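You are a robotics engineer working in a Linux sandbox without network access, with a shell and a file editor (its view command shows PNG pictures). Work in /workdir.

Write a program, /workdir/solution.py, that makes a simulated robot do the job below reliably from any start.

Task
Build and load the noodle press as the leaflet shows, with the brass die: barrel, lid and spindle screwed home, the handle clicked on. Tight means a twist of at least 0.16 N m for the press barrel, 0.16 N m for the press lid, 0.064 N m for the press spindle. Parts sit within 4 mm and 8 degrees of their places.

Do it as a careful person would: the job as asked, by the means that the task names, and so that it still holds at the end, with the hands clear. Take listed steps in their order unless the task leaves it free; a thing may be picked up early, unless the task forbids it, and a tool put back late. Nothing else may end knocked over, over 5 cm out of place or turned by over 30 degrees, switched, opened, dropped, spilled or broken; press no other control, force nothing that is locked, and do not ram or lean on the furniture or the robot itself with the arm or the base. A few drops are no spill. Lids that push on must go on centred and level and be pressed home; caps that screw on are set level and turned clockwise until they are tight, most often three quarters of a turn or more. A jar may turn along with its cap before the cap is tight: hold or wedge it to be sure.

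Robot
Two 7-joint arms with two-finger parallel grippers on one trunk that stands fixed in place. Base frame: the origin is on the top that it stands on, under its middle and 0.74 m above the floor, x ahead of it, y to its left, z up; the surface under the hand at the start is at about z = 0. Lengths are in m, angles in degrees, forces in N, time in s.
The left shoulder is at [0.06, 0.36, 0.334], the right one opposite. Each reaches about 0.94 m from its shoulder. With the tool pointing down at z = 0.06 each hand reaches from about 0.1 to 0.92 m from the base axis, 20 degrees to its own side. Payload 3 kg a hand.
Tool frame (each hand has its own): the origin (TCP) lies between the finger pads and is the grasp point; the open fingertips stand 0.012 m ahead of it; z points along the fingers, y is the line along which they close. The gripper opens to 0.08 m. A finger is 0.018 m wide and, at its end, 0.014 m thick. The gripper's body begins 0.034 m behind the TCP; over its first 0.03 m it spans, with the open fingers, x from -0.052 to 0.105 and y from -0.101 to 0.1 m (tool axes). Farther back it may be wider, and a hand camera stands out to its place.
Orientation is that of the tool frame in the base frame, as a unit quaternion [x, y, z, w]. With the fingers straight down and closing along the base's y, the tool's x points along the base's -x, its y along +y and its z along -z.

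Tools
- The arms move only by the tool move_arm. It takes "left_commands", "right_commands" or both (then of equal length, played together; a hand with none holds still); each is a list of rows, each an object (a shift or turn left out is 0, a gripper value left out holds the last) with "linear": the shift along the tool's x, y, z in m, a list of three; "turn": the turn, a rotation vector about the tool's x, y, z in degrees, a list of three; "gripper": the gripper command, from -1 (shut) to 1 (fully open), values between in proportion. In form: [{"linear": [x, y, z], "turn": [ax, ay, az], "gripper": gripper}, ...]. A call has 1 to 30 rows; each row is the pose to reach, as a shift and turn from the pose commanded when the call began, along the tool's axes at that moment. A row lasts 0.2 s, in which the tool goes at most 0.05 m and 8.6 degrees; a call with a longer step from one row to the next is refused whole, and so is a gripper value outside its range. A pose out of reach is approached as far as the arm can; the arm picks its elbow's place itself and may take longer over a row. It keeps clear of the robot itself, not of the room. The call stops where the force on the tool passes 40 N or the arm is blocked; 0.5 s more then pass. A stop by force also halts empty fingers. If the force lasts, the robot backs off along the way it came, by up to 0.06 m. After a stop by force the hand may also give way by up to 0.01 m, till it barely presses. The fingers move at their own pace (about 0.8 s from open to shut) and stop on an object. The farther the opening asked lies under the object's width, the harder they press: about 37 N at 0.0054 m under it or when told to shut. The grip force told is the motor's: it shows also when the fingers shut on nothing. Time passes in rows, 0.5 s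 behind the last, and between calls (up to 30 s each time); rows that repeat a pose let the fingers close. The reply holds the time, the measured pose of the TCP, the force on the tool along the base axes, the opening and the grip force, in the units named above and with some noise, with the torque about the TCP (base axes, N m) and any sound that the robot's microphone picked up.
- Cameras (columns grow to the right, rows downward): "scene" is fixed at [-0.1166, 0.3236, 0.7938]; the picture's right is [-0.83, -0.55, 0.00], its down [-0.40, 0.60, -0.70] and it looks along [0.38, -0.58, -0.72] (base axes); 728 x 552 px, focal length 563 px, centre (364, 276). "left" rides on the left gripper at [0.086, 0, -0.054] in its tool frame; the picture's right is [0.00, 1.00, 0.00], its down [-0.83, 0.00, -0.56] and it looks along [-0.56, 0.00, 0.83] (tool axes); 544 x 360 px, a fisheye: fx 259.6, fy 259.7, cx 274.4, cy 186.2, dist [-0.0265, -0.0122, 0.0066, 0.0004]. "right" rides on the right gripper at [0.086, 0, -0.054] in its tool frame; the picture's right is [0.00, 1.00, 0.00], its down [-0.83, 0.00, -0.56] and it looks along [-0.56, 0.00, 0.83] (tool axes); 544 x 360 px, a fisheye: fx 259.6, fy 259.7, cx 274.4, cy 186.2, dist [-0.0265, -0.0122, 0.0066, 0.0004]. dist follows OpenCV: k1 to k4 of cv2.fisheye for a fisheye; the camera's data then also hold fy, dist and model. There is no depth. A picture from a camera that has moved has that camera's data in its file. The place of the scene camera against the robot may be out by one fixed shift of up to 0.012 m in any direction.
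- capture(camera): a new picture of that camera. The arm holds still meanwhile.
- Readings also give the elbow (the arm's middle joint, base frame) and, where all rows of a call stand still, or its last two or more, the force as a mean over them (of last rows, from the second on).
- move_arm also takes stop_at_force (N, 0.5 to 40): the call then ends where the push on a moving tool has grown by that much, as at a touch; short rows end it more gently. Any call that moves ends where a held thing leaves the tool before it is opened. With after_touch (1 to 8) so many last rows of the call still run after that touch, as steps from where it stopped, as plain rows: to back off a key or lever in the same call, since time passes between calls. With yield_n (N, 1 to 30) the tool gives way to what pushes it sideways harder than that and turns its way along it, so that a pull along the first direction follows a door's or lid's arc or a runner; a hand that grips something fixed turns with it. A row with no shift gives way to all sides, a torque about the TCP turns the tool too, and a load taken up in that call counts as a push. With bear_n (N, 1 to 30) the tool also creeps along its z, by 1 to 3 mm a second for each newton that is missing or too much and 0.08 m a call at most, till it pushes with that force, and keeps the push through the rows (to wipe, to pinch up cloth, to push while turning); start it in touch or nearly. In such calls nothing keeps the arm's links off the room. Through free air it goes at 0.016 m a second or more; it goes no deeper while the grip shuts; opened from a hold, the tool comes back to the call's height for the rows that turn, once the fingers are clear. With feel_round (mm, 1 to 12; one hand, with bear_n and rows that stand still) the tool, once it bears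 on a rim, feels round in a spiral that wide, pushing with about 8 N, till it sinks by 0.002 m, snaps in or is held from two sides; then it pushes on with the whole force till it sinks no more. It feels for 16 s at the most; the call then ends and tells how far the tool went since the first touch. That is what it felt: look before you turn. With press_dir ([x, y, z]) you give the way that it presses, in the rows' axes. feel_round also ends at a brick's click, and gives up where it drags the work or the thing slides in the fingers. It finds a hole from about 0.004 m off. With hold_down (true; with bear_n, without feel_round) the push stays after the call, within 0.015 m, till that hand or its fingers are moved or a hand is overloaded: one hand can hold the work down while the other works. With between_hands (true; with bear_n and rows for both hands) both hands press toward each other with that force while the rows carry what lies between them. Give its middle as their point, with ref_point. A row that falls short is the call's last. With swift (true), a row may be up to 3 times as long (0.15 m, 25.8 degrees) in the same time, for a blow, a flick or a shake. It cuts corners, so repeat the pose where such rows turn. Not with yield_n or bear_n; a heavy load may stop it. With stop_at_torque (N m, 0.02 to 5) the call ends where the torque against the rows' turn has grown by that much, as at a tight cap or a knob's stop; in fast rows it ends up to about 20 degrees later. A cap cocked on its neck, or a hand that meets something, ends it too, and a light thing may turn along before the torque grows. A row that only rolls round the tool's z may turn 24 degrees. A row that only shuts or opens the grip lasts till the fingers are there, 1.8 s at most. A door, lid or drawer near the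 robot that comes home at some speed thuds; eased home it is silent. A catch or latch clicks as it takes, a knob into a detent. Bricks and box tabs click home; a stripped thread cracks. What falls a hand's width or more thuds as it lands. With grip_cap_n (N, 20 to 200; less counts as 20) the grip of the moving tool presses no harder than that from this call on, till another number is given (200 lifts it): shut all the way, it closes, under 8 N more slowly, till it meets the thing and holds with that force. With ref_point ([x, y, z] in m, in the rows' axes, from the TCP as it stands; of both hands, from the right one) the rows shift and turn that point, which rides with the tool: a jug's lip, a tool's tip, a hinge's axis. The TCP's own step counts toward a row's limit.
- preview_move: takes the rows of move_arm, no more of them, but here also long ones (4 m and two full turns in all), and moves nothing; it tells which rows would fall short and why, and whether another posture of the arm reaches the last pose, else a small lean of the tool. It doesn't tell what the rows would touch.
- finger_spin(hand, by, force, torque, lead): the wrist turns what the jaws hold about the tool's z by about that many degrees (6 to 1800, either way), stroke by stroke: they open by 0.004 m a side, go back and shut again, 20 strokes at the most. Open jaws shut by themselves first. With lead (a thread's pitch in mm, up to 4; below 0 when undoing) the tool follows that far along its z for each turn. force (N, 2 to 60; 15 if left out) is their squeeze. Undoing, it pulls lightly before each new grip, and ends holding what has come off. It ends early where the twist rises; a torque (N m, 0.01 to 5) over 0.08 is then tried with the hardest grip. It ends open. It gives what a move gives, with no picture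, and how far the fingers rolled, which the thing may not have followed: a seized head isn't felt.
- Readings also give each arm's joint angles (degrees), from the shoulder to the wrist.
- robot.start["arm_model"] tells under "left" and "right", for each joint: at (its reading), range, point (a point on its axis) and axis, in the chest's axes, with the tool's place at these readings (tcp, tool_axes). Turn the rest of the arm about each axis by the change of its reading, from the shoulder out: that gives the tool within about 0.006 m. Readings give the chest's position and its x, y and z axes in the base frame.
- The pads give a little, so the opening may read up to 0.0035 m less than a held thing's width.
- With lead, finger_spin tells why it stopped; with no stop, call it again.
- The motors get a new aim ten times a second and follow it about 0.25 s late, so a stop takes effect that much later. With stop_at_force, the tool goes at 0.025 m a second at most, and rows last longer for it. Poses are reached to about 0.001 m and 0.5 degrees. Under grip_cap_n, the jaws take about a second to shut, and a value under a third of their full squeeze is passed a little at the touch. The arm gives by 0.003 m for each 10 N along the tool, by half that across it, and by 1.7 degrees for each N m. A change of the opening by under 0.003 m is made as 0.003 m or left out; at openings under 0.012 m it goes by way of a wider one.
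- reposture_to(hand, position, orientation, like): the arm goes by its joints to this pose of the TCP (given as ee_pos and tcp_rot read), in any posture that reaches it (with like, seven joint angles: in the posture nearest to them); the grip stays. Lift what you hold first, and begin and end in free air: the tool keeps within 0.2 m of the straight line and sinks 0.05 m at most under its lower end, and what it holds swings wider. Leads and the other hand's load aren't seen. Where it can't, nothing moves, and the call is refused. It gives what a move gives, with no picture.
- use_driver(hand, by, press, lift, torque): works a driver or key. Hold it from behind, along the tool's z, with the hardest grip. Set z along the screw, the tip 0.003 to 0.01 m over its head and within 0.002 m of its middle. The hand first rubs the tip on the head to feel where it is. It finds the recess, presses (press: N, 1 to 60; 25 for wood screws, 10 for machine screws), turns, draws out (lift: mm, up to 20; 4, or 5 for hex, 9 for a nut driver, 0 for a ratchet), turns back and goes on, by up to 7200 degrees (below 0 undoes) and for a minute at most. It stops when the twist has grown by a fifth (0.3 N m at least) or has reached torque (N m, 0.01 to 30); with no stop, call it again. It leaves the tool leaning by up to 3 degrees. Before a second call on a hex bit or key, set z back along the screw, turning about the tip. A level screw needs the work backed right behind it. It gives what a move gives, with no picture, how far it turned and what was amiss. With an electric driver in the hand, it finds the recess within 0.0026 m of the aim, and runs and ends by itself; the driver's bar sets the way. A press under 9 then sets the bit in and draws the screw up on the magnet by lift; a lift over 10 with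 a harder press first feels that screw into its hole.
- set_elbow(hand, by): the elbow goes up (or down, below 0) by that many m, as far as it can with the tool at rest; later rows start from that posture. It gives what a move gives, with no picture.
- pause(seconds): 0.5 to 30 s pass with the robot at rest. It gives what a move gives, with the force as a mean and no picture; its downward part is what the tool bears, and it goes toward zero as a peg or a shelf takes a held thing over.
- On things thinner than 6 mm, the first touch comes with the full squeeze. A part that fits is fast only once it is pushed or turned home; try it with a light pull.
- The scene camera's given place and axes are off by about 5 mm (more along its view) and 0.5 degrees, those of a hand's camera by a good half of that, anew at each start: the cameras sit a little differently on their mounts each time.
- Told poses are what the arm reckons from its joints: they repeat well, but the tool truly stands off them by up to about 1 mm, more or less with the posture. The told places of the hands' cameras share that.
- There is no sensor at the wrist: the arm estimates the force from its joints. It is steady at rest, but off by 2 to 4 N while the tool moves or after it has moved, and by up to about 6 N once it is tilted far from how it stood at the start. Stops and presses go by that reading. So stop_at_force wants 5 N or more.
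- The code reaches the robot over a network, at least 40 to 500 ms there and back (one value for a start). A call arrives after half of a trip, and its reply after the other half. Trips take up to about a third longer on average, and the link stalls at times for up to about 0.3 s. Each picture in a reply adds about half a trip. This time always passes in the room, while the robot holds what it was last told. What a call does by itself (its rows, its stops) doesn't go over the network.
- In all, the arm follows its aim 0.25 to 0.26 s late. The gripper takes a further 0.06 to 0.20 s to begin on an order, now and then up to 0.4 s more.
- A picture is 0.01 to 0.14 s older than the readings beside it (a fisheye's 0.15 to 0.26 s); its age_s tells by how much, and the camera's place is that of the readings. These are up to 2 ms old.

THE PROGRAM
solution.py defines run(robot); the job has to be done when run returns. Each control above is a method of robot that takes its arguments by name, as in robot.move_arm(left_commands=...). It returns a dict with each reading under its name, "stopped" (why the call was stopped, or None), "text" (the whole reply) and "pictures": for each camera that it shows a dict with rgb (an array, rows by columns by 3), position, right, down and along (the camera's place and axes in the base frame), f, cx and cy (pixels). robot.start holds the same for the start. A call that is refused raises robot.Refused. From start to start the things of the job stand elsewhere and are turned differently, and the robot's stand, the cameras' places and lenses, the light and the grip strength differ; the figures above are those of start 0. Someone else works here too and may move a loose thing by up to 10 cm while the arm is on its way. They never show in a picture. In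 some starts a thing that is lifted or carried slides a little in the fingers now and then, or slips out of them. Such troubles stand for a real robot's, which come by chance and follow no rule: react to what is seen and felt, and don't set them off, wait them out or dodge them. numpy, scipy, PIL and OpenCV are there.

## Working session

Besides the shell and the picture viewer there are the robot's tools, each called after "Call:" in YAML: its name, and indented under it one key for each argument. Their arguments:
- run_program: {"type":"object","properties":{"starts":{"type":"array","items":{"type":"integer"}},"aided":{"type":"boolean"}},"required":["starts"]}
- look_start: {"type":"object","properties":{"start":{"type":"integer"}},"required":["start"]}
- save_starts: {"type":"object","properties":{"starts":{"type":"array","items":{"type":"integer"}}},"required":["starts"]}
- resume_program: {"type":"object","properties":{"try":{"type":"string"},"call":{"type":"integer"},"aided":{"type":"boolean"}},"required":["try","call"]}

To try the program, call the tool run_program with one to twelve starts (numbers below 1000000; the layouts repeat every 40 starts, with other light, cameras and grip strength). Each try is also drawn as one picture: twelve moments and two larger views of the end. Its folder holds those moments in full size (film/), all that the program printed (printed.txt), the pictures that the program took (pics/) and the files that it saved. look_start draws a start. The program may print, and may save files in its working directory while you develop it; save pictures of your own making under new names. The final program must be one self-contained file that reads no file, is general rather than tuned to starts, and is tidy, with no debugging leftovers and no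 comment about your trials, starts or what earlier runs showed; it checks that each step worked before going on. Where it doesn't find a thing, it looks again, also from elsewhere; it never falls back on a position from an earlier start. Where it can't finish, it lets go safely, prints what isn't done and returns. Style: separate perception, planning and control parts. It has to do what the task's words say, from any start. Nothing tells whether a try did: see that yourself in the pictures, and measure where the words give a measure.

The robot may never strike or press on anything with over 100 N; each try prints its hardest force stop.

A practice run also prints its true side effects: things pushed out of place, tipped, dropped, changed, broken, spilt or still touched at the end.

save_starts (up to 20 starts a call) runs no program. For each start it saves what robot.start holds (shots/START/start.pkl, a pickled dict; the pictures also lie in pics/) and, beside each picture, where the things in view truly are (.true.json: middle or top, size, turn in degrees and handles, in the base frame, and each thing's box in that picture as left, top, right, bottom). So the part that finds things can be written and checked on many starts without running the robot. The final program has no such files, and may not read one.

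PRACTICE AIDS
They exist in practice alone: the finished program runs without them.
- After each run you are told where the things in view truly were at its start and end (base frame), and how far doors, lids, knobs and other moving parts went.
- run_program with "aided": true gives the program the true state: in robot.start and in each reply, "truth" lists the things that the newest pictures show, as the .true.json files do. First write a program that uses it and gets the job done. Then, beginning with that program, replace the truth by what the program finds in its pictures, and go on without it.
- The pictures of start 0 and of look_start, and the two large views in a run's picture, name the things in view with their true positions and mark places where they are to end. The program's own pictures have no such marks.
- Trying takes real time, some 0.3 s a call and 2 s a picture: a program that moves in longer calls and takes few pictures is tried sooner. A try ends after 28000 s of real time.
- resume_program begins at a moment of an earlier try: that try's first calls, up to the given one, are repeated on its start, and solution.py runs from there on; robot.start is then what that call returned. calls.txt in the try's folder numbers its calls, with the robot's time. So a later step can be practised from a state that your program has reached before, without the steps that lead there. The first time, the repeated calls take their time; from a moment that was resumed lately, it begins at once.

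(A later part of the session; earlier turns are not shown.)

```bash
cd /workdir; head -c 29000 src/e_job.py
```

```text
# =============================================================================================
# The job
# =============================================================================================

class Lookout:
    """Takes the cameras where they are needed, and keeps the scene up to date."""

    LEAST_SCORE = 0.07
    LOOKALIKES = {"die": 0.43, "lid": 0.15, "spindle": 0.22}
    SWEEPS = ((0.35, 0), (0.45, 40), (0.38, -40))

    def __init__(self, scene, planner, mover):
        self.scene, self.planner, self.mover = scene, planner, mover
        self.finder = Finder(scene)

    def view_from(self, arm, pose):
        self.mover.travel(arm, pose)
        return arm.view()

    def accept(self, name, sighting):
        """Note a sighting if it is good enough; until the clutter is charted, that means better
        than anything that merely looks like the thing."""
        good = sighting.score > max(self.LEAST_SCORE,
                                    0 if self.scene.clutter else self.LOOKALIKES.get(name, 0))
        if good:
            self.scene.things[name] = sighting.pose
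        return good

    def spot(self, name, chart, expected=None):
        """Look for a part on a chart, and for what it stands in.  Returns whether it was found."""
        if name in CARRIERS:
            carrier = CARRIERS[name][0]
            self.accept(carrier, self.finder.find(carrier, chart, self.scene.things.get(carrier)))
        return self.accept(name, self.finder.find(name, chart, expected))

    def sweep(self, ahead, swing):
        """Views of the whole table, half of them by each hand."""
        views = []
        for arm in self.mover.ready_first:
            own = [self.view_from(arm, frame((ahead, arm.side * y, 0.36),
                                             hand_axes((swing - 90) * arm.side, -21)))
                   for y in (-0.04, 0.14, 0.32, 0.5)]
            arm.eye.wood = wood_tone(own)
            views += own
        return views

    def survey(self):
        """Find everything on the table, and learn how each camera sits on its hand."""
        views = []
        for sweep in self.SWEEPS:
            views += self.sweep(*sweep)
            chart = Chart(views)
            if all([self.accept(name, self.finder.find(name, chart))
                    for name in KINDS if name not in self.scene.things]):
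                break
        if "stand" not in self.scene.things:
            raise Trouble("the stand is not to be seen")
        self.scene.clutter = Clutter(chart, self.scene.fixed + self.scene.cones(KINDS))
        self.calibrate()
        for name, pose in list(self.scene.things.items()):
            if name != "stand":
                self.accept(name, self.finder.settle(name, pose, views))

    def calibrate(self):
        neck, views = apply(self.scene.things["stand"], 0.06 * UP), []
        for arm in self.mover.ready_first:
            for swing, reach in ((-90, 0.155), (0, 0.155), (0, 0.22), (90, 0.155), (45, 0.29)):
                pose = self.planner.viewpoint(arm, neck, reach, swing - 90 * arm.side)
                if pose is not None:
                    views.append(self.view_from(arm, pose))
        self.scene.things["stand"], support = calibrate(self.scene.things["stand"], views)
        if support < 0.3:
            raise Trouble("the cameras can't make out the stand")

    def views_of(self, place, reach, lean):
        """Views of a place from two sides, by the hand that is already out if it can."""
        for arm in self.mover.ready_first:
            poses = [self.planner.viewpoint(arm, place, reach, swing - 60 * arm.side, lean, 45)
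                     for swing in (-50, 50)]
            if all(pose is not None for pose in poses):
                return [self.view_from(arm, pose) for pose in poses]
        return []

    def search(self, name, near=None):
        """Find a part that is not where it was thought to be, first nearby and then everywhere."""
        views = [] if near is None else self.views_of((*near[:2], 0.0), 0.35, -20)
        if views and self.spot(name, Chart(views, near, (0.2, 0.2))):
            return
        if near is not None and self.search_press(name):
            return
        for sweep in self.SWEEPS:
            views += self.sweep(*sweep)
            if self.spot(name, Chart(views)):
                return
        raise Trouble(f"the {name} is not to be seen")

    def search_press(self, name):
        """Look for a part on the press, in its place or caught on the rim."""
        part = PARTS[name]
        poses = [self.scene.on_axis(height, HANDLE_YAW) for height in (part.home, part.rim)]
        views = self.views_of(middle_of(name, poses[1]), 0.2, 0)
        if not views:
            return False
        best = max((self.finder.on_press(name, pose, views) for pose in poses),
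                   key=lambda sighting: sighting.score)
        if name == "dough" and best.score < 0.2 and self.finder.loaded(views[0]):
            best = Sighting(poses[0], 1.0)
        if best.score < 0.2:
            return False
        self.scene.things[name] = best.pose
        if best.pose[2, 3] < (part.rim + part.seat) / 2 + 0.001:
            self.scene.mount(name, best.pose)
        return True

    def confirm(self, arm, name):
        """Look closely for a part where it was last seen.  Returns whether it is around there."""
        pose = self.scene.things[name]
        return self.spot(name, Chart([arm.view()], middle_of(name, pose), (0.12, 0.12)), pose)

    def at_home(self, arm, name):
        """Whether the hand's camera shows a part all the way down in its place on the press."""
        if name == "dough":
            return self.finder.loaded(arm.view())
        home = self.scene.on_axis(PARTS[name].home, heading(self.scene.things[name][:3, 0]))
        sighting = self.finder.on_press(name, home, [arm.view()])
        return sighting.support > 0.25 and distance(sighting.pose, home) < 0.003


class Handler:
    """Picks parts up, carries them and sets them down."""

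    OFFSETS = [np.zeros(3)] + [radius * level(angle) for radius in (0.0018, 0.0036)
                               for angle in (0, 180, 60, 240, 120, 300)]

    def __init__(self, scene, planner, mover, lookout):
        self.scene, self.planner, self.mover, self.lookout = scene, planner, mover, lookout
        self.finder = lookout.finder

    def bring(self, name):
        """Take a part to its place on the press, by way of the table if it has to be regripped."""
        for _ in range(5):
            transfer = self.take(name)
            arm, goal = transfer.grasp.arm, transfer.goal
            if transfer.to_press:
                self.set_in(arm, goal)
                return
            self.lay_down(arm, goal)
            self.lookout.search(name, goal[:3, 3])
        raise Trouble(f"the {name} could not be turned upright")

    def take(self, name):
        """Look closely at a part and pick it up.  Returns the transfer that this begins."""
        if name not in self.scene.things:
            self.lookout.search(name)
        for _ in range(6):
            transfer = self.planner.transfer(name)
            if transfer is None:
                self.drag(name)
                continue
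            if self.approach(transfer.grasp):
                self.close_on(transfer.grasp)
                return transfer
        raise Trouble(f"the {name} keeps turning up elsewhere")

    def approach(self, grasp):
        """Hover over a part and look again.  Returns whether the grasp, slightly corrected, still
        holds good."""
        arm, name, planned = grasp.arm, grasp.name, grasp.tool
        self.planner.failures.append(planned)
        self.mover.travel(arm, shifted(planned, Planner.HOVER * UP))
        if not self.lookout.confirm(arm, name):
            self.lookout.search(name, self.scene.things[name][:3, 3])
            return False
        grasp.tool = self.scene.things[name] @ np.linalg.inv(grasp.in_hand)
        if not alike(grasp.tool, planned, 0.005, 6):
            self.planner.failures.pop()
            return False
        return arm.reaches([grasp.tool, shifted(grasp.tool, (Planner.HOVER + 0.02) * UP)])

    def drag(self, name):
        """Draw a part that the fingers can't get around out into the open."""
        arm, tool, shift = self.planner.drag(name)
        self.mover.travel(arm, shifted(tool, Planner.HOVER * UP))
        arm.open_to(Planner.DRAG_OPENING)
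        arm.move(shifted(tool, 0.012 * UP), 0.02)
        if arm.feel(tool[2, 3] - 0.012, 5):
            arm.wipe(shift, 4)
        arm.rise(Planner.HOVER)
        self.lookout.search(name, tool[:3, 3] + shift)

    def close_on(self, grasp):
        """Go down around a part, grip it, see that it sits between the fingers, and lift it."""
        arm, name, pose = grasp.arm, grasp.name, self.scene.things[grasp.name]
        arm.open_to(grasp.opening)
        arm.descend(grasp.tool)
        if not (arm.grip_softly if name == "dough" else arm.grip)(PARTS[name].width):
            raise Trouble(f"the fingers did not get hold of the {name}")
        closing = grasp.tool[:3, 1]
        pose = shifted(pose, (arm.pose - grasp.tool)[:3, 3] @ closing * closing)
        grasp.view = arm.view()
        if name != "dough":
            sighting = self.finder.gripped(name, pose, grasp.view)
            if sighting.support < 0.15 or distance(sighting.pose, pose) > 0.0045:
                raise Trouble(f"the {name} does not sit between the fingers as it should")
        self.planner.failures.pop()
        grasp.in_hand, arm.grasp = np.linalg.inv(arm.pose) @ pose, grasp
        arm.rise(0.04)

    def carry(self, arm, goal):
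        """Take the held part to a pose.  Returns how it sits in the fingers there."""
        grasp = arm.grasp
        self.mover.travel(arm, goal @ np.linalg.inv(grasp.in_hand))
        return self.seating(arm)

    def seating(self, arm):
        """The held part's pose in the tool's frame, allowing for how it has slid since the grip."""
        grasp, view = arm.grasp, arm.view()
        slide = self.finder.slide(grasp.name, grasp.in_hand, grasp.view, view)
        if slide.support < 0.08:
            raise Trouble(f"the {grasp.name} has shifted too far in the fingers")
        in_hand = grasp.in_hand if alike(slide.pose, grasp.in_hand, 0.0008, 1.5) else slide.pose
        if grasp.name == "spindle":
            hanging = self.finder.hanging("spindle", arm.pose @ in_hand, view)
            if hanging.support > 0.25:
                return np.linalg.inv(arm.pose) @ hanging.pose
        return in_hand

    def lay_down(self, arm, goal):
        grasp = arm.grasp
        tool = goal @ np.linalg.inv(self.carry(arm, shifted(goal, 0.04 * UP)))
        arm.move(shifted(tool, 0.01 * UP), 0.01)
        arm.feel(tool[2, 3] - (0 if grasp.name == "dough" else 0.001), 6)
        arm.open_to(grasp.opening)
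        arm.rise(Planner.HOVER)

    def set_in(self, arm, goal):
        """Lower the held part into its place, feeling for it if it catches on the rim."""
        name, part = arm.grasp.name, PARTS[arm.grasp.name]
        depth = part.rim - part.seat
        beyond = 0 if name in ("dough", "piston") else 0.006
        in_hand = self.carry(arm, shifted(goal, (depth + 0.02) * UP))
        for offset in self.OFFSETS:
            seated = shifted(goal, offset) @ np.linalg.inv(in_hand)
            above = shifted(seated, (depth + 0.004) * UP)
            arm.move_exactly(above)
            arm.feel(seated[2, 3] - beyond, part.push)
            if name == "spindle":
                entered = self.start_thread(arm, above, in_hand)
            else:
                entered = arm.pose[2, 3] - seated[2, 3] < min(depth - 0.001, 0.006)
            if entered:
                self.scene.mount(name, goal)
                arm.open_to(part.width + 0.012)
                arm.rise(0.05)
                return
            arm.move(shifted(above, 0.012 * UP), 0.01)
            in_hand = self.seating(arm)
        raise Trouble(f"the {name} does not go into its place")

    def start_thread(self, arm, above, in_hand):
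        """Turn the spindle by hand, and try with a light pull whether its thread has caught."""
        arm.orbit((arm.pose @ in_hand)[:3, 3], STARTING_TURN, 5)
        low = arm.aim
        if arm.feel(low[2, 3] + 0.006, 7):
            arm.move(low)
            return True
        arm.rise(0.01)
        self.mover.travel(arm, shifted(above, 0.012 * UP))
        return False

    def let_go(self, arm):
        """Put back whatever the hand holds, and lift it clear."""
        if arm.grasp and arm.holds():
            arm.back_off(0.02)
            self.lay_down(arm, self.scene.things[arm.grasp.name])
        else:
            arm.open_to(arm.gap + 0.012)
            arm.back_off(np.clip(0.36 - arm.aim[2, 3], 0, Planner.HOVER))


class Job:
    """Builds the press, part by part, and checks every step."""

    ATTEMPTS = 9

    def __init__(self, robot):
        self.link = Link(robot)
        self.arms = [Arm(self.link, name) for name in ("left", "right")]
        self.scene = Scene([arm.kinematics.shoulder for arm in self.arms])
        self.planner = Planner(self.scene, self.arms)
        self.mover = Mover(self.planner, self.arms)
        self.lookout = Lookout(self.scene, self.planner, self.mover)
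        self.handler = Handler(self.scene, self.planner, self.mover, self.lookout)

    def run(self):
        missing = list(PARTS)
        try:
            for arm in self.arms:
                arm.open_to(0.08)
                arm.rise(max(0.36 - arm.aim[2, 3], 0))
            self.lookout.survey()
            while missing:
                self.fit(missing[0])
                del missing[0]
        except Trouble as trouble:
            print(f"Stopped, as {trouble}.")
        self.withdraw()
        print(f"Not fitted: {', '.join(missing)}." if missing else "The press is built and loaded.")

    def withdraw(self):
        for arm in self.arms:
            try:
                if not arm.parked:
                    self.handler.let_go(arm)
                    self.mover.park(arm)
            except Trouble as trouble:
                print(f"The {arm.name} arm stays where it is, as {trouble}.")

    def fit(self, name):
        for attempt in range(self.ATTEMPTS):
            try:
                if attempt:
                    self.recover(name)
                if name not in self.scene.press:
                    self.handler.bring(name)
                self.secure(name)
                return
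            except Trouble as trouble:
                print(f"Trying again, as {trouble}.")
        raise Trouble(f"the {name} could not be fitted")

    def recover(self, name):
        """Free the hand, and find out where the part is now."""
        arm = self.mover.ready_first[0]
        near = self.scene.things[name][:3, 3] if arm.grasp and arm.holds() else arm.pose[:3, 3]
        if not arm.parked:
            self.handler.let_go(arm)
        if name in self.scene.press:
            self.scene.press.remove(name)
            if self.lookout.search_press(name):
                return
        self.lookout.search(name, near)

    def secure(self, name):
        """Make a part that has been set in fast, and see that it is home."""
        if PARTS[name].pitch:
            self.screw_home(name)
        elif name == "handle":
            self.click_on()
        elif name == "die":
            self.tamp(name)
        if not self.lookout.at_home(self.look_down_on(name), name):
            if PARTS[name].pitch:
                self.unscrew(name)
            elif name == "piston":
                self.tamp(name)
            raise Trouble(f"the {name} is not all the way home")
        self.scene.things[name][2, 3] = PARTS[name].home

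    def look_down_on(self, name):
        """An arm whose camera is over a part on the press."""
        arm = self.mover.ready_first[0]
        if np.linalg.norm((arm.aim - self.scene.things[name])[:2, 3]) > 0.01 or tilt_of(arm.aim) < 140:
            arm, tool = self.planner.from_above(name, self.mover.ready_first)
            self.mover.travel(arm, shifted(tool, 0.05 * UP))
        return arm

    def reach_around(self, name):
        """Put a hand's open fingers around a part that sits on the press.  Returns the arm."""
        arm, tool = self.planner.from_above(name, self.mover.ready_first)
        self.mover.travel(arm, shifted(tool, 0.05 * UP))
        arm.open_to(PARTS[name].width + 0.016)
        arm.descend(tool)
        return arm

    def tamp(self, name):
        """Push a part that sticks in its seat down with the fingertips."""
        part = PARTS[name]
        arm, tool = self.planner.from_above(name, self.mover.ready_first)
        self.mover.travel(arm, shifted(tool, 0.05 * UP))
        arm.open_to(Planner.DRAG_OPENING)
        arm.feel(part.seat + KINDS[name].height + FINGERTIP - 0.003 * (name == "die"), part.push)
        arm.rise(0.03)
        arm.open_to(part.width + 0.012)

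    def screw_home(self, name):
        part, arm = PARTS[name], self.reach_around(name)
        for _ in range(2):
            tight = arm.spin(1.25 * part.thread, part.pitch, part.torque)
            if tight:
                break
        arm.rise(0.05)
        if not tight:
            raise Trouble(f"the {name} does not get tight")

    def unscrew(self, name):
        """Back a part off that has jammed on its thread, and leave it level on its seat."""
        part, arm = PARTS[name], self.reach_around(name)
        arm.spin(-part.thread, -part.pitch, 2 * part.torque)
        arm.feel(arm.aim[2, 3] - 0.006, part.push)
        arm.open_to(part.width + 0.016)
        arm.rise(0.05)

    def click_on(self):
        """Turn the handle crosswise, press it down, and try it with a light pull."""
        part, pose = PARTS["handle"], self.scene.things["handle"]
        arm = self.reach_around("handle")
        if not arm.grip(part.width):
            raise Trouble("the fingers did not get hold of the handle")
        swing = wrap(HANDLE_YAW - heading(pose[:3, 0]), 180)
        arm.move(frame(arm.aim[:3, 3], turn(UP, swing) @ arm.aim[:3, :3]))
        pose[:3, :3] = turn(UP, HANDLE_YAW)
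        start = arm.aim
        arm.feel(start[2, 3] - 0.02, 32)
        pressed = shifted(start, (arm.pose[2, 3] - start[2, 3]) * UP)
        arm.move(pressed)
        fast = arm.feel(pressed[2, 3] + 0.006, 7)
        arm.move(pressed)
        arm.open_to(part.width + 0.016)
        arm.rise(0.05)
        if not fast:
            raise Trouble("the handle did not click on")


def run(robot):
    Job(robot).run()
```

```bash
cd /workdir; sed -n 88,215p src/c_plan.py; cat dev/trace.py; cat dev/tr.sh dev/sum.sh dev/mk.sh dev/ed.py
```

```text
def finger_points(opening):
    """Points on the outside of both fingers, in the tool's frame."""
    finger = np.vstack([box_points((-0.009, 0, 0.009), (0.0, 0.014), (FINGERTIP, 0.0)),
                        box_points((-0.011, 0.011), (0.021, 0.027), (-0.014, -0.024))])
    finger[:, 1] += opening / 2
    return np.vstack([finger, finger * (1, -1, 1)])


def hand_points(opening):
    return np.vstack([HAND_BODY, finger_points(opening)])


def clearance_from(cones, points):
    """For each group of points (the last but one axis), the room to the nearest cone."""
    room = np.full(points.shape[:-2], 0.2)
    low, high = points.reshape(-1, 3).min(axis=0), points.reshape(-1, 3).max(axis=0)
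    for cone in cones:
        reach = max(cone.start_radius, cone.end_radius) + 0.1
        ends = np.array([cone.start, cone.end])
        if np.all(ends.max(axis=0) + reach > low) and np.all(ends.min(axis=0) - reach < high):
            room = np.minimum(room, cone.clearance(points).min(axis=-1))
    return room


class Scene:
    """What is known of the table: the robot's own feet, the things of the job, and clutter."""

    def __init__(self, shoulders):
        self.fixed = [drum(0.048, 0, 0.04), drum(0.034, 0.04, 0.9),
                      Cone((-0.1, 0, 0.095), (0.072, 0, 0.095), 0.034, 0.034),
                      *(drum(0.105, 0, 0.44, at=shoulder[:2]) for shoulder in shoulders)]
        self.things = {}
        self.press = ["stand"]
        self.clutter = None

    def on_axis(self, height, yaw=0.0):
        """An upright pose on the press's axis."""
        return frame((*self.things["stand"][:2, 3], height), turn(UP, yaw))

    def mount(self, name, pose):
        """Note that a part now sits on the press, as high and turned as in `pose`."""
        height = PARTS[name].home if name == "dough" else pose[2, 3]
        self.things[name] = self.on_axis(height, heading(pose[:3, 0]))
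        self.press.append(name)

    def cones(self, names):
        return [cone for name in names if name in self.things
                for cone in cones_of(name, self.things[name])]

    def clearance(self, points, without=()):
        """For each group of points, the room to the nearest obstacle other than the table."""
        cones = self.fixed + self.cones(name for name in self.things if name not in without)
        if self.clutter is None:
            unknown = points[..., 2] - Clutter.TALLEST
        else:
            unknown = self.clutter.clearance(points)
        return np.minimum(clearance_from(cones, points), unknown.min(axis=-1))


@dataclass(frozen=True)
class Part:
    """How a part is held and where it goes.  The last heights are those of its underside."""
    width: float        # between the fingers
    bare: float         # the length of its lower end that the fingers leave free
    middles: tuple      # where along its axis it may be taken when it lies on its side
    wobble: float       # the tilt from which it still settles upright on the table
    rim: float          # where it would catch on the rim of what takes it
    seat: float         # where the hand lets go of it
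    home: float         # where it ends
    push: float         # the force with which it is set in
    pitch: float = 0.0  # of its thread, in millimetres
    torque: float = 0.0

    @property
    def thread(self):
        """The turn that takes it from its seat home."""
        return 360 * 1000 * (self.seat - self.home) / self.pitch


PARTS = {
    "die": Part(0.044, 0.006, (0.007,), 35, 0.072, 0.067, 0.067, 10),
    "barrel": Part(0.051, 0.063, (0.074, 0.058, 0.042), 8, 0.081, 0.068, 0.062, 7, 3, 0.4),
    "dough": Part(0.040, 0.046, (0.042, 0.030), 4, 0.154, 0.110, 0.081, 6),
    "piston": Part(0.044, 0.015, (0.013,), 25, 0.154, 0.142, 0.141, 10),
    "lid": Part(0.058, 0.008, (0.015,), 25, 0.154, 0.149, 0.143, 7, 3, 0.4),
    "spindle": Part(0.020, 0.068, (0.079,), 0, 0.180, 0.179, 0.167, 6, 4, 0.2),
    "handle": Part(0.026, 0.004, (), 42, 0.267, 0.254, 0.253, 14),
}
HANDLE_YAW = 90.0
STARTING_TURN = 150


@dataclass
class Grasp:
    arm: object
    name: str
    tool: np.ndarray
    in_hand: np.ndarray
    opening: float
    cost: float
    view: View = None   # of the part in the fingers, before it was lifted

    @property
    def style(self):
        """What all grasps share that hold a part in the same way but for a turn about its axis."""
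        axis, place = self.in_hand[:3, 2], self.in_hand[:3, 3]
        return (self.arm.name, self.name, *np.rint(20 * axis), *np.rint(500 * place))


@dataclass
class Transfer:
    """One grasp and where it takes the part: onto the press, or to another pose on the table."""
    grasp: Grasp
    goal: np.ndarray
    to_press: bool


class Planner:
    """Chooses arms, grasps, viewpoints and routes that keep clear of everything in the scene."""

    LEAST_ROOM = 0.003
    LEAST_MARGIN = 4.0
    HOVER = 0.06
    DRAG_OPENING = 0.018

    def __init__(self, scene, arms):
        self.scene, self.arms = scene, arms
        self.failures = []   # tool poses at which taking a part has not worked


# ---- development trace (not part of the final program) ----
import pickle, time, functools, traceback
_NAMES={'brass vermicelli die':'die','rice dough roll':'dough','press piston':'piston','press barrel':'barrel','press lid':'lid','press spindle':'spindle','press handle':'handle','dough saucer':'saucer','spindle block':'block'}
_LOG=[]; _TRUE={}; _OUT=open('trace.txt','w'); _J={}
def _t(*a):
    print('%6.1f'%(_J['job'].link.readings['time_s'] if 'job' in _J else 0),*a,file=_OUT,flush=True)
def _r(v,k=1000,n=1): return np.round(np.asarray(v,float)*k,n).tolist()
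def _err(name,pose):
    t=_TRUE.get(name)
    if t is None: return '(not in view)'
    return 'err %s tilt %.0f/%s'%(_r(middle_of(name,pose)-t['centre']),tilt_of(pose),t['tilt'])+(' yaw %.0f/%s'%(heading(pose[:3,0]),t['yaw']) if name in('handle','spindle') else '')
_call=Link.call
def _call2(self,tool,**kw):
    q0=self.readings.get(kw.get('hand','')+'_joint angles'); t0=self.readings['time_s']
    try: r=_call(self,tool,**kw)
    except Trouble as e:
        _t('   REFUSED',str(e)[:150],_r(q0 or [],1,0),_r(kw.get('like',[]),1,0),_r(kw.get('position',[]),1,2)); raise
    if tool=='capture':
        _TRUE.clear()
        for t in r.get('truth') or []:
            if t['name'] in _NAMES: _TRUE[_NAMES[t['name']]]=t
        a=next(a for a in _J['job'].arms if a.name==kw['camera']); p=dict(r['pictures'][a.name]); rgb=p.pop('rgb')
        st=[f.name for f in traceback.extract_stack() if f.name in('sweep','calibrate','search','search_press','confirm','close_on','seating','at_home')]
        _LOG.append(dict(tag=(st[-1] if st else '?')+' '+_J.get('name',''),arm=a.name,pic=p,png=cv2.imencode('.png',rgb)[1],truth=r.get('truth'),tool=a.pose,gap=a.gap,joints=a.joints,
                         mount=a.eye.mount.copy(),wood=a.eye.wood.copy(),things={k:v.copy() for k,v in _J['job'].scene.things.items()},mounted=list(_J['job'].scene.press),in_hand=a.grasp and a.grasp.in_hand.copy(),t=self.readings['time_s']))
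    elif (r.get('stopped') and 'as was asked' not in r['stopped']) or r.get('heard') or tool=='finger_spin':
        _t('  ',tool,(r.get('stopped') or '')[:75],r.get('heard') or '',r.get('fingers rolled',''))
    elif tool=='reposture_to': _t('   reposture',kw['hand'],_r(kw['position'],1,2),'from',_r(q0,1,0),'to',_r(kw['like'],1,0),'got',_r(r[kw['hand']+'_joint angles'],1,0),'%.1fs'%(r['time_s']-t0)) if abs(kw['position'][1])<.9 and abs(q0[2]+90)+abs(q0[1]+30)>3 else None
    elif tool=='preview_move' and 'fall short' in r['text']: _t('   preview',r['text'][:330].replace('\n',' '))
    return r
Link.call=_call2
def _wrap(cls,fn,before=None,after=None):
    f=getattr(cls,fn)
    def g(self,*a,**k):
        if before: before(self,*a,**k)
        t0=time.process_time(); r=f(self,*a,**k); _J['cpu']=time.process_time()-t0
        if after: after(self,r,*a,**k)
        return r
    setattr(cls,fn,g)
_wrap(Job,'fit',lambda s,n:(_J.update(name=n),_t('FIT',n)))
_wrap(Job,'recover',lambda s,n:_t('RECOVER',n,_r(min(s.arms,key=lambda a:a.parked).pose[:3,3],1,3)))
_wrap(Lookout,'accept',None,lambda s,r,n,x:_t(' see',len(_LOG)-1,n,'%.2f'%x.score,r,_err(n,x.pose)) if _J.get('name')==n or not r else None)
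_wrap(Lookout,'calibrate',None,lambda s,r:_t(' press',_r(s.scene.things['stand'][:3,3]),*[_r(a.eye.mount[:3,3]) for a in s.mover.arms]))
_wrap(Planner,'transfer',None,lambda s,r,n:_t(' plan',n,'NONE') if r is None else _t(' plan',n,r.grasp.arm.name,'press' if r.to_press else 'table %s tilt %.0f'%(_r(r.goal[:3,3],1,3),tilt_of(r.goal)),'lean %.0f->%.0f'%(180-tilt_of(r.grasp.tool),180-tilt_of(r.goal@np.linalg.inv(r.grasp.in_hand))),'open %.3f cost %.1f cpu %.1f'%(r.grasp.opening,r.grasp.cost,_J['cpu'])))
def _fit(tag):
    def f(s,r,n,pose,v):
        v=v[0] if isinstance(v,list) else v
        d=np.linalg.inv(v.tool)
        _t(' '+tag,len(_LOG)-1,'%.2f/%.2f'%(r.support,r.fill),'moved',_r((d@r.pose-d@pose)[:3,3]),'%.1f deg'%angle_between(pose,r.pose),_err(n,r.pose),'gap %.4f'%v.gap,'(before %s)'%_err(n,pose) if tag=='hanging' else '')
    return f
for _n in('gripped','hanging','on_press'): _wrap(Finder,_n,None,_fit(_n))
_wrap(Finder,'slide',None,lambda s,r,n,h,a,b:_t(' slide',len(_LOG)-1,'%.2f'%r.support,_r((r.pose-h)[:3,3]),'%.1f deg'%angle_between(r.pose,h),_err(n,b.tool@r.pose),'(before %s)'%_err(n,b.tool@h)))
_wrap(Finder,'loaded',None,lambda s,r,v:_t(' loaded',r))
_wrap(Planner,'drag',None,lambda s,r,n:_t(' drag',n,r[0].name,_r(r[1][:3,3]),_r(r[2]),'lean %.0f cpu %.1f'%(180-tilt_of(r[1]),_J['cpu'])))
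_wrap(Arm,'wipe',None,lambda s,r,*a:_t('  wipe',_r(s.pose[:3,3]),_r(s.reading('force'),1)))
_wrap(Arm,'feel',None,lambda s,r,h,f,**k:_t('  feel',r,'to %.4f at'%h,_r(s.pose[:3,3]),'part z %.4f'%(s.pose@s.grasp.in_hand)[2,3] if s.grasp else '',_r(s.reading('force'),1)) if r or f!=12 else None)
_wrap(Arm,'grip_softly',None,lambda s,r,w:_t('  soft',s.gap,s.reading('finger_force')))
_wrap(Arm,'grip',None,lambda s,r,w:_t('  grip',r,s.gap,s.reading('finger_force'),_r(s.pose[:3,3]),_r(s.reading('force'),1)) if not r else None)
_wrap(Arm,'orbit',None,lambda s,r,*a:_t('  orbit',_r((s.pose@s.grasp.in_hand)[:3,3]),_r(s.reading('force'),1)))
_wrap(Arm,'spin',None,lambda s,r,*a:_t('  spin',s.name,r,_r(s.pose[:3,3])))
_Tr=Trouble.__init__
Trouble.__init__=lambda s,m:(_Tr(s,m),_t('TROUBLE',m[:140]))[0]
def run(robot):
    _J['job']=Job(robot)
    try: _J['job'].run()
    finally:
        _t('END'); pickle.dump(_LOG,open('log.pkl','wb'))
#!/bin/sh
# tr.sh 030:1 [from] [to]
cut -c1-${W:-170} /workdir/runs/$(echo $1 | sed 's/:/_start/')/trace.txt | grep -v reposture | awk -v a=${2:-0} -v b=${3:-99999} '$1>=a && $1<=b'
#!/bin/sh
# sum.sh 041 : troubles and oddities of all starts of a run
for d in /workdir/runs/$1_start*; do echo "== $(basename $d) $(tail -1 $d/trace.txt | cut -c1-7)"; cut -c1-${W:-150} $d/trace.txt | awk '
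/FIT/{if(n>1)print "   ("name": "n" set-in tries)"; name=$3; n=0}
/ feel .* part z/{if(name!="spindle")n++}
/ orbit /{n++}
/TROUBLE|RECOVER|NONE| drag |REFUSED|table \[|False err|spin .* False|thud|crack|left the tool/{print}
/ slide /{if($4<0.15 || $8>2.5)print}
END{if(n>1)print "   ("name": "n" set-in tries)"}'; done
#!/bin/sh
cd /workdir; cat src/*.py dev/trace.py $1 > solution.py; python3 -c "import solution"
def sub(p,old,new):
    s=open(p).read(); assert old in s,(p,old[:60]); open(p,'w').write(s.replace(old,new,1))
def suball(p,old,new):
    s=open(p).read(); assert old in s,(p,old[:60]); open(p,'w').write(s.replace(old,new))
def between(p,a,b,new):
    s=open(p).read(); i=s.index(a); j=s.index(b,i) if b else len(s); open(p,'w').write(s[:i]+new+s[j:])
A,B1,B2,C,D,E=('/workdir/src/%s.py'%n for n in('a_base','b1_view','b2_find','c_plan','d_control','e_job'))
T='/workdir/dev/trace.py'
```

```bash
cd /workdir; cat src/b1_view.py
```

```text
# =============================================================================================
# Perception
# =============================================================================================

# A colour is a stretch of the plane of tints (see View.tint): its two ends and its half width.
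COLOURS = {
    "wood": ((-0.035, 0.07), (0.025, -0.05), 0.05),
    "red": ((0.35, 0.22), (1.15, 0.10), 0.20),
    "blue": ((-0.30, 0.50), (-0.65, 0.85), 0.16),
    "brass": ((0.12, -0.42), (0.18, -0.95), 0.12),
    "steel": ((-0.05, 0.11), (-0.13, 0.26), 0.055),
    "cream": ((-0.045, 0.065), (-0.065, 0.11), 0.035),
    "walnut": ((0.08, 0.16), (0.26, -0.12), 0.07),
    "beech": ((0.085, -0.04), (0.16, -0.23), 0.045),
}
SHADE_CAST = np.array([-0.075, 0.14], np.float32)


def likeness(tint, colour):
    """From 0 to 1, how well these tints suit the named colour."""
    start, end, width = (np.array(value, np.float32) for value in COLOURS[colour])
    offset, span = tint - start, end - start
    along = np.clip(offset @ span / (span @ span), 0, 1)
    miss = np.linalg.norm(offset - along[..., None] * span, axis=-1)
    return np.clip(2 - 1.5 * miss / width, 0, 1)


class Eye:
    """What has been learnt about one hand camera: its true mounting, and its colour cast."""

    def __init__(self):
        self.mount = np.eye(4)
        self.wood = np.zeros(2, np.float32)


class View:
    """One picture of a hand camera."""

    def __init__(self, picture, eye, tool, gap):
        axes = np.stack([picture["right"], picture["down"], picture["along"]], axis=1)
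        self.told = frame(picture["position"], Rotation.from_matrix(axes).as_matrix())
        self.eye, self.tool, self.gap = eye, tool, gap
        self.focal = np.array([picture["f"], picture["fy"]])
        self.centre = np.array([picture["cx"], picture["cy"]])
        self.lens = np.append(picture["dist"][::-1], 1.0)
        rgb = cv2.GaussianBlur(picture["rgb"].astype(np.float32), (0, 0), 0.7)
        self.chroma = np.log((rgb[..., ::2] + 6) / (rgb[..., 1:2] + 6))
        self.light = np.log(rgb.mean(axis=2) + 6)
        tone = np.log(rgb + 25)
        self.tone = np.dstack([tone.mean(axis=2), 2.5 * (tone[..., ::2] - tone[..., 1:2])])
        self.free = self.unobstructed()

    @property
    def camera(self):
        return self.told @ self.eye.mount

    @cached_property
    def tint(self):
        """Log red/green and log blue/green, measured from the table's wood to take out the
        camera's colour cast, and without the warm cast that things have in the shade."""
        tint = self.chroma - self.eye.wood
        wood = (np.linalg.norm(tint, axis=2) < 0.05) & (self.free > 0)
        light = self.light - np.median(self.light[wood] if wood.any() else self.light)
        return tint - np.clip(light, -0.4, 0.4)[..., None] * SHADE_CAST

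    def project(self, points, camera=None):
        camera = self.camera if camera is None else camera
        local = (points - camera[:3, 3]) @ camera[:3, :3]
        off_axis = np.hypot(local[..., :1], local[..., 1:2]) + 1e-12
        angle = np.minimum(np.arctan2(off_axis, local[..., 2:]), 1.5)
        bent = angle * np.polyval(self.lens, angle ** 2)
        return self.centre + self.focal * bent * local[..., :2] / off_axis

    def cover(self, clouds, spare=0):
        """A mask of the pixels that convex bodies, given as clouds of points, take up."""
        mask = np.zeros(self.chroma.shape[:2], np.uint8)
        for cloud in clouds:
            hull = cv2.convexHull(self.project(cloud).round().astype(np.int32))
            cv2.fillConvexPoly(mask, hull, 1)
        return cv2.dilate(mask, np.ones((2 * spare + 1,) * 2, np.uint8))

    def unobstructed(self):
        """1 where the picture shows the room, 0 where it shows the hand or the lens's rim."""
        rows, columns = np.indices(self.chroma.shape[:2])
        inside = np.hypot(columns - self.centre[0], rows - self.centre[1]) < 0.99 * self.focal[0]
        bodies = [apply(self.tool, body) for body in finger_bodies(self.gap)]
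        bodies += [apply(self.tool, box_points((-0.02, 0.021), (y, y + 0.02), (-0.033, -0.05)))
                   for y in np.arange(-0.1, 0.09, 0.02)]
        return (inside & (self.cover(bodies, spare=3) == 0)).astype(np.float32)


def sample(image, pixels):
    """The image's values at an array of pixel positions; 0 outside it."""
    grid = pixels.reshape(-1, pixels.shape[-2], 2).astype(np.float32)
    return cv2.remap(image, grid, None, cv2.INTER_LINEAR).reshape(pixels.shape[:-1] + image.shape[2:])


def outline(cones, viewpoint):
    """Points on the rims and flanks of cones as seen from a viewpoint, and the way they run."""
    points, tangents, rims = [], [], set()
    for cone in cones:
        axis, first, second = cone.cross_axes()
        start, end = np.array(cone.start), np.array(cone.end)
        for middle, radius in ((cone.start, cone.start_radius), (cone.end, cone.end_radius)):
            if radius < 0.001 or (middle, radius) in rims:
                continue
            rims.add((middle, radius))
            phi = np.linspace(0, 2 * np.pi, max(12, int(radius * 2000)), endpoint=False)[:, None]
            spokes = np.cos(phi) * first + np.sin(phi) * second
            points.append(middle + radius * spokes)
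            tangents.append(np.cross(axis, spokes))
        length, along = np.linalg.norm(end - start), (viewpoint - start) @ axis
        outward = viewpoint - start - along * axis
        radius = cone.start_radius + (cone.end_radius - cone.start_radius) * along / length
        if length > 0.005 and np.linalg.norm(outward) > abs(radius):
            spread = np.degrees(np.arccos(radius / np.linalg.norm(outward)))
            shares = np.linspace(0, 1, int(length / 0.003) + 2)[1:-1, None]
            for spoke in (turn(axis, way * spread) @ unit(outward) for way in (1, -1)):
                foot, head = start + cone.start_radius * spoke, end + cone.end_radius * spoke
                points.append(foot + shares * (head - foot))
                tangents.append(np.tile(unit(head - foot), (len(shares), 1)))
    return np.vstack(points), np.vstack(tangents)


def in_sight(points, viewpoint, cones):
    """Which points no cone hides from the viewpoint."""
    reach = np.array([0.3, 1, 2, 3.5, 5, 7, 10, 14, 19, 25, 32, 40, 50, 62, 76, 92]) / 1000
    rays = points[:, None] + reach[:, None] * unit(viewpoint - points)[:, None]
    return np.all([cone.clearance(rays).min(axis=1) > -0.0002 for cone in cones], axis=0)


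class Edges:
    """The edges that a view shows near the outline of a thing at a supposed pose."""

    def __init__(self, view, name, pose, reach, others=(), by_colour=True):
        self.view, kind = view, KINDS[name]
        viewpoint = apply(np.linalg.inv(pose), view.camera[:3, 3])
        points, tangents = outline(kind.edges or kind.solids, viewpoint)
        pixels = view.project(apply(pose, points))
        along = unit(view.project(apply(pose, points + 1e-4 * tangents)) - pixels)
        solids = [cone.placed(pose) for cone in (kind.edges or kind.solids) + kind.core] + [*others]
        seen = in_sight(apply(pose, points), view.camera[:3, 3], solids)
        seen &= sample(view.free, pixels) > 0.99
        self.points, self.pixels, along = points[seen], pixels[seen], along[seen]
        self.normals = along[:, ::-1] * (1, -1)
        self.offsets = self.weights = np.zeros((0, 5))
        if seen.any():
            self.search(along, reach, kind.colour if by_colour else None)

    def search(self, along, reach, colour):
        """Note the strongest steps across the outline that have the colour, if any, on a side."""
        steps = np.arange(-np.ceil(reach) - 3, np.ceil(reach) + 3.1, 0.5)
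        lines = self.pixels[:, None] + steps[:, None] * self.normals[:, None]
        strips = lines + np.array([-1.5, 0, 1.5])[:, None, None, None] * along[:, None]
        tone = sample(self.view.tone, strips).mean(axis=0)
        tint = sample(self.view.tint, strips).mean(axis=0)
        own = likeness(tint, colour) if colour else np.ones(tint.shape[:-1])
        if colour == "walnut":
            own = np.maximum(own, likeness(tint, "steel"))
        free = sample(self.view.free, lines)
        slope = np.linalg.norm(tone[:, 4:] - tone[:, :-4], axis=-1)
        before, peak, after = slope[:, 2:-4], slope[:, 3:-3], slope[:, 4:-2]
        weights = peak ** 2 / (peak ** 2 + 0.09 ** 2) * ((peak > before) & (peak >= after))
        weights *= (0.15 + 0.85 * np.maximum(own[:, 10:], own[:, :-10])) * free[:, 5:-5]
        offsets = steps[5:-5] + 0.25 * (before - after) / np.minimum(before - 2 * peak + after, -1e-9)
        best = np.argsort(-weights, axis=1)[:, :5]
        self.offsets = np.take_along_axis(offsets, best, 1)
        self.weights = np.take_along_axis(weights, best, 1)

    def shifts(self, pose, mount=None):
        """How far each outline point moves across the outline if the thing is at `pose`."""
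        camera = None if mount is None else self.view.told @ mount
        return np.sum((self.view.project(apply(pose, self.points), camera) - self.pixels)
                      * self.normals, axis=1)


def align(edges, shifts_at, values, reluctance=None):
    """The unknowns, each about -1 to 1, that lay the outlines onto the edges.

    With a `reluctance` to go far, all their combinations are tried first; then the nearest edges
    pull.  Returns the unknowns and the share of the outline that lies on an edge.
    """
    offsets = np.vstack([each.offsets for each in edges])
    weights = np.vstack([each.weights for each in edges])
    count, blur = len(values), 2.0
    if len(offsets) < 12:
        return values, 0.0
    slopes = np.stack([shifts_at(values + 0.01 * way) - shifts_at(values) for way in np.eye(count)], 1) * 100
    if reluctance:
        ticks = np.linspace(-1, 1, int(min(3000 ** (1 / count), 25)) | 1)
        trials = np.stack(np.meshgrid(*[ticks] * count), -1).reshape(-1, count)
        blur = max(1.0, 0.6 * (ticks[1] - ticks[0]) * np.median(np.linalg.norm(slopes, axis=1)))
        bins = np.arange(-40, 41) * blur / 2
        pull = np.max(weights[..., None] * np.exp(-0.5 * ((offsets[..., None] - bins) / blur) ** 2), 1)
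        index = np.clip(np.rint(trials @ slopes.T * 2 / blur).astype(int) + 40, 0, 80)
        scores = pull[np.arange(len(pull)), index].mean(axis=1)
        values = trials[np.argmax(scores * (1 - reluctance * np.linalg.norm(trials, axis=1)))]
    rows = np.arange(len(offsets))
    for width in np.geomspace(blur, 0.8, 7):
        misses = offsets - shifts_at(values)[:, None]
        pulls = weights * np.exp(-0.5 * (misses / width) ** 2)
        best = np.argmax(pulls, axis=1)
        weighted = slopes.T * pulls[rows, best]
        values = values + np.linalg.solve(weighted @ slopes + 4 * np.eye(count),
                                          weighted @ misses[rows, best] - 4 * values)
    misses = offsets - shifts_at(values)[:, None]
    return values, float(np.max(weights * np.exp(-0.5 * (misses / 1.2) ** 2), axis=1).mean())


def refine(name, pose, views, shifts, turns=(), pivot=None, others=()):
    """Fit a thing's outline to views.  Returns its pose and the share of the outline found.

    It may move by up to each of the vectors `shifts`, and turn about `pivot` by up to each of
    the rotation vectors `turns`.
    """
    shifts, turns = np.reshape(shifts, (-1, 3)), np.reshape(turns, (-1, 3))
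    pivot = pose[:3, 3] if pivot is None else pivot
    sweep = np.linalg.norm(shifts) + 0.001 * np.linalg.norm(turns)
    support = 0.0
    for scale in (1.0, 0.3):
        def placed(values, start=pose):
            shift, rotation = np.split(scale * values, [len(shifts)])
            return frame(pivot + shift @ shifts, turn(rotation @ turns, 1)) @ frame(-pivot) @ start

        reaches = [scale * sweep * view.focal[0] / distance(view.camera, pose) for view in views]
        edges = [Edges(view, name, pose, 2 + min(reach, 30), others)
                 for view, reach in zip(views, reaches)]
        values, support = align(
            edges, lambda values: np.concatenate([each.shifts(placed(values)) for each in edges]),
            np.zeros(len(shifts) + len(turns)), reluctance=0.03)
        pose = placed(values)
    return pose, support


def calibrate(stand, views):
    """Find the cameras' true mountings from their views of the stand.

    Returns the stand's pose, and the share of its outline that was found.
    """
    eyes = list(dict.fromkeys(view.eye for view in views))

    def unknowns(values):
        mounts = {eye: frame(0.004 * own[:3], turn(own[3:], 0.6))
                  for eye, own in zip(eyes, values[3:].reshape(-1, 6))}
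        return mounts, shifted(stand, (*0.01 * values[:2], 0)) @ frame(axes=turn(UP, 2 * values[2]))

    def shifts_at(values):
        mounts, pose = unknowns(values)
        return np.concatenate([each.shifts(pose, mounts[each.view.eye]) for each in edges])

    poses = [refine("stand", stand, [view], 0.008 * view.camera[:3, :3].T)[0] for view in views]
    edges = [Edges(view, "stand", pose, 3) for view, pose in zip(views, poses)]
    values = least_squares(lambda values: np.append(shifts_at(values), 2 * values),
                           np.zeros(3 + 6 * len(eyes)), loss="soft_l1").x
    values, support = align(edges, shifts_at, values)
    mounts, pose = unknowns(values)
    for eye in eyes:
        eye.mount = mounts[eye]
    return pose, support
```

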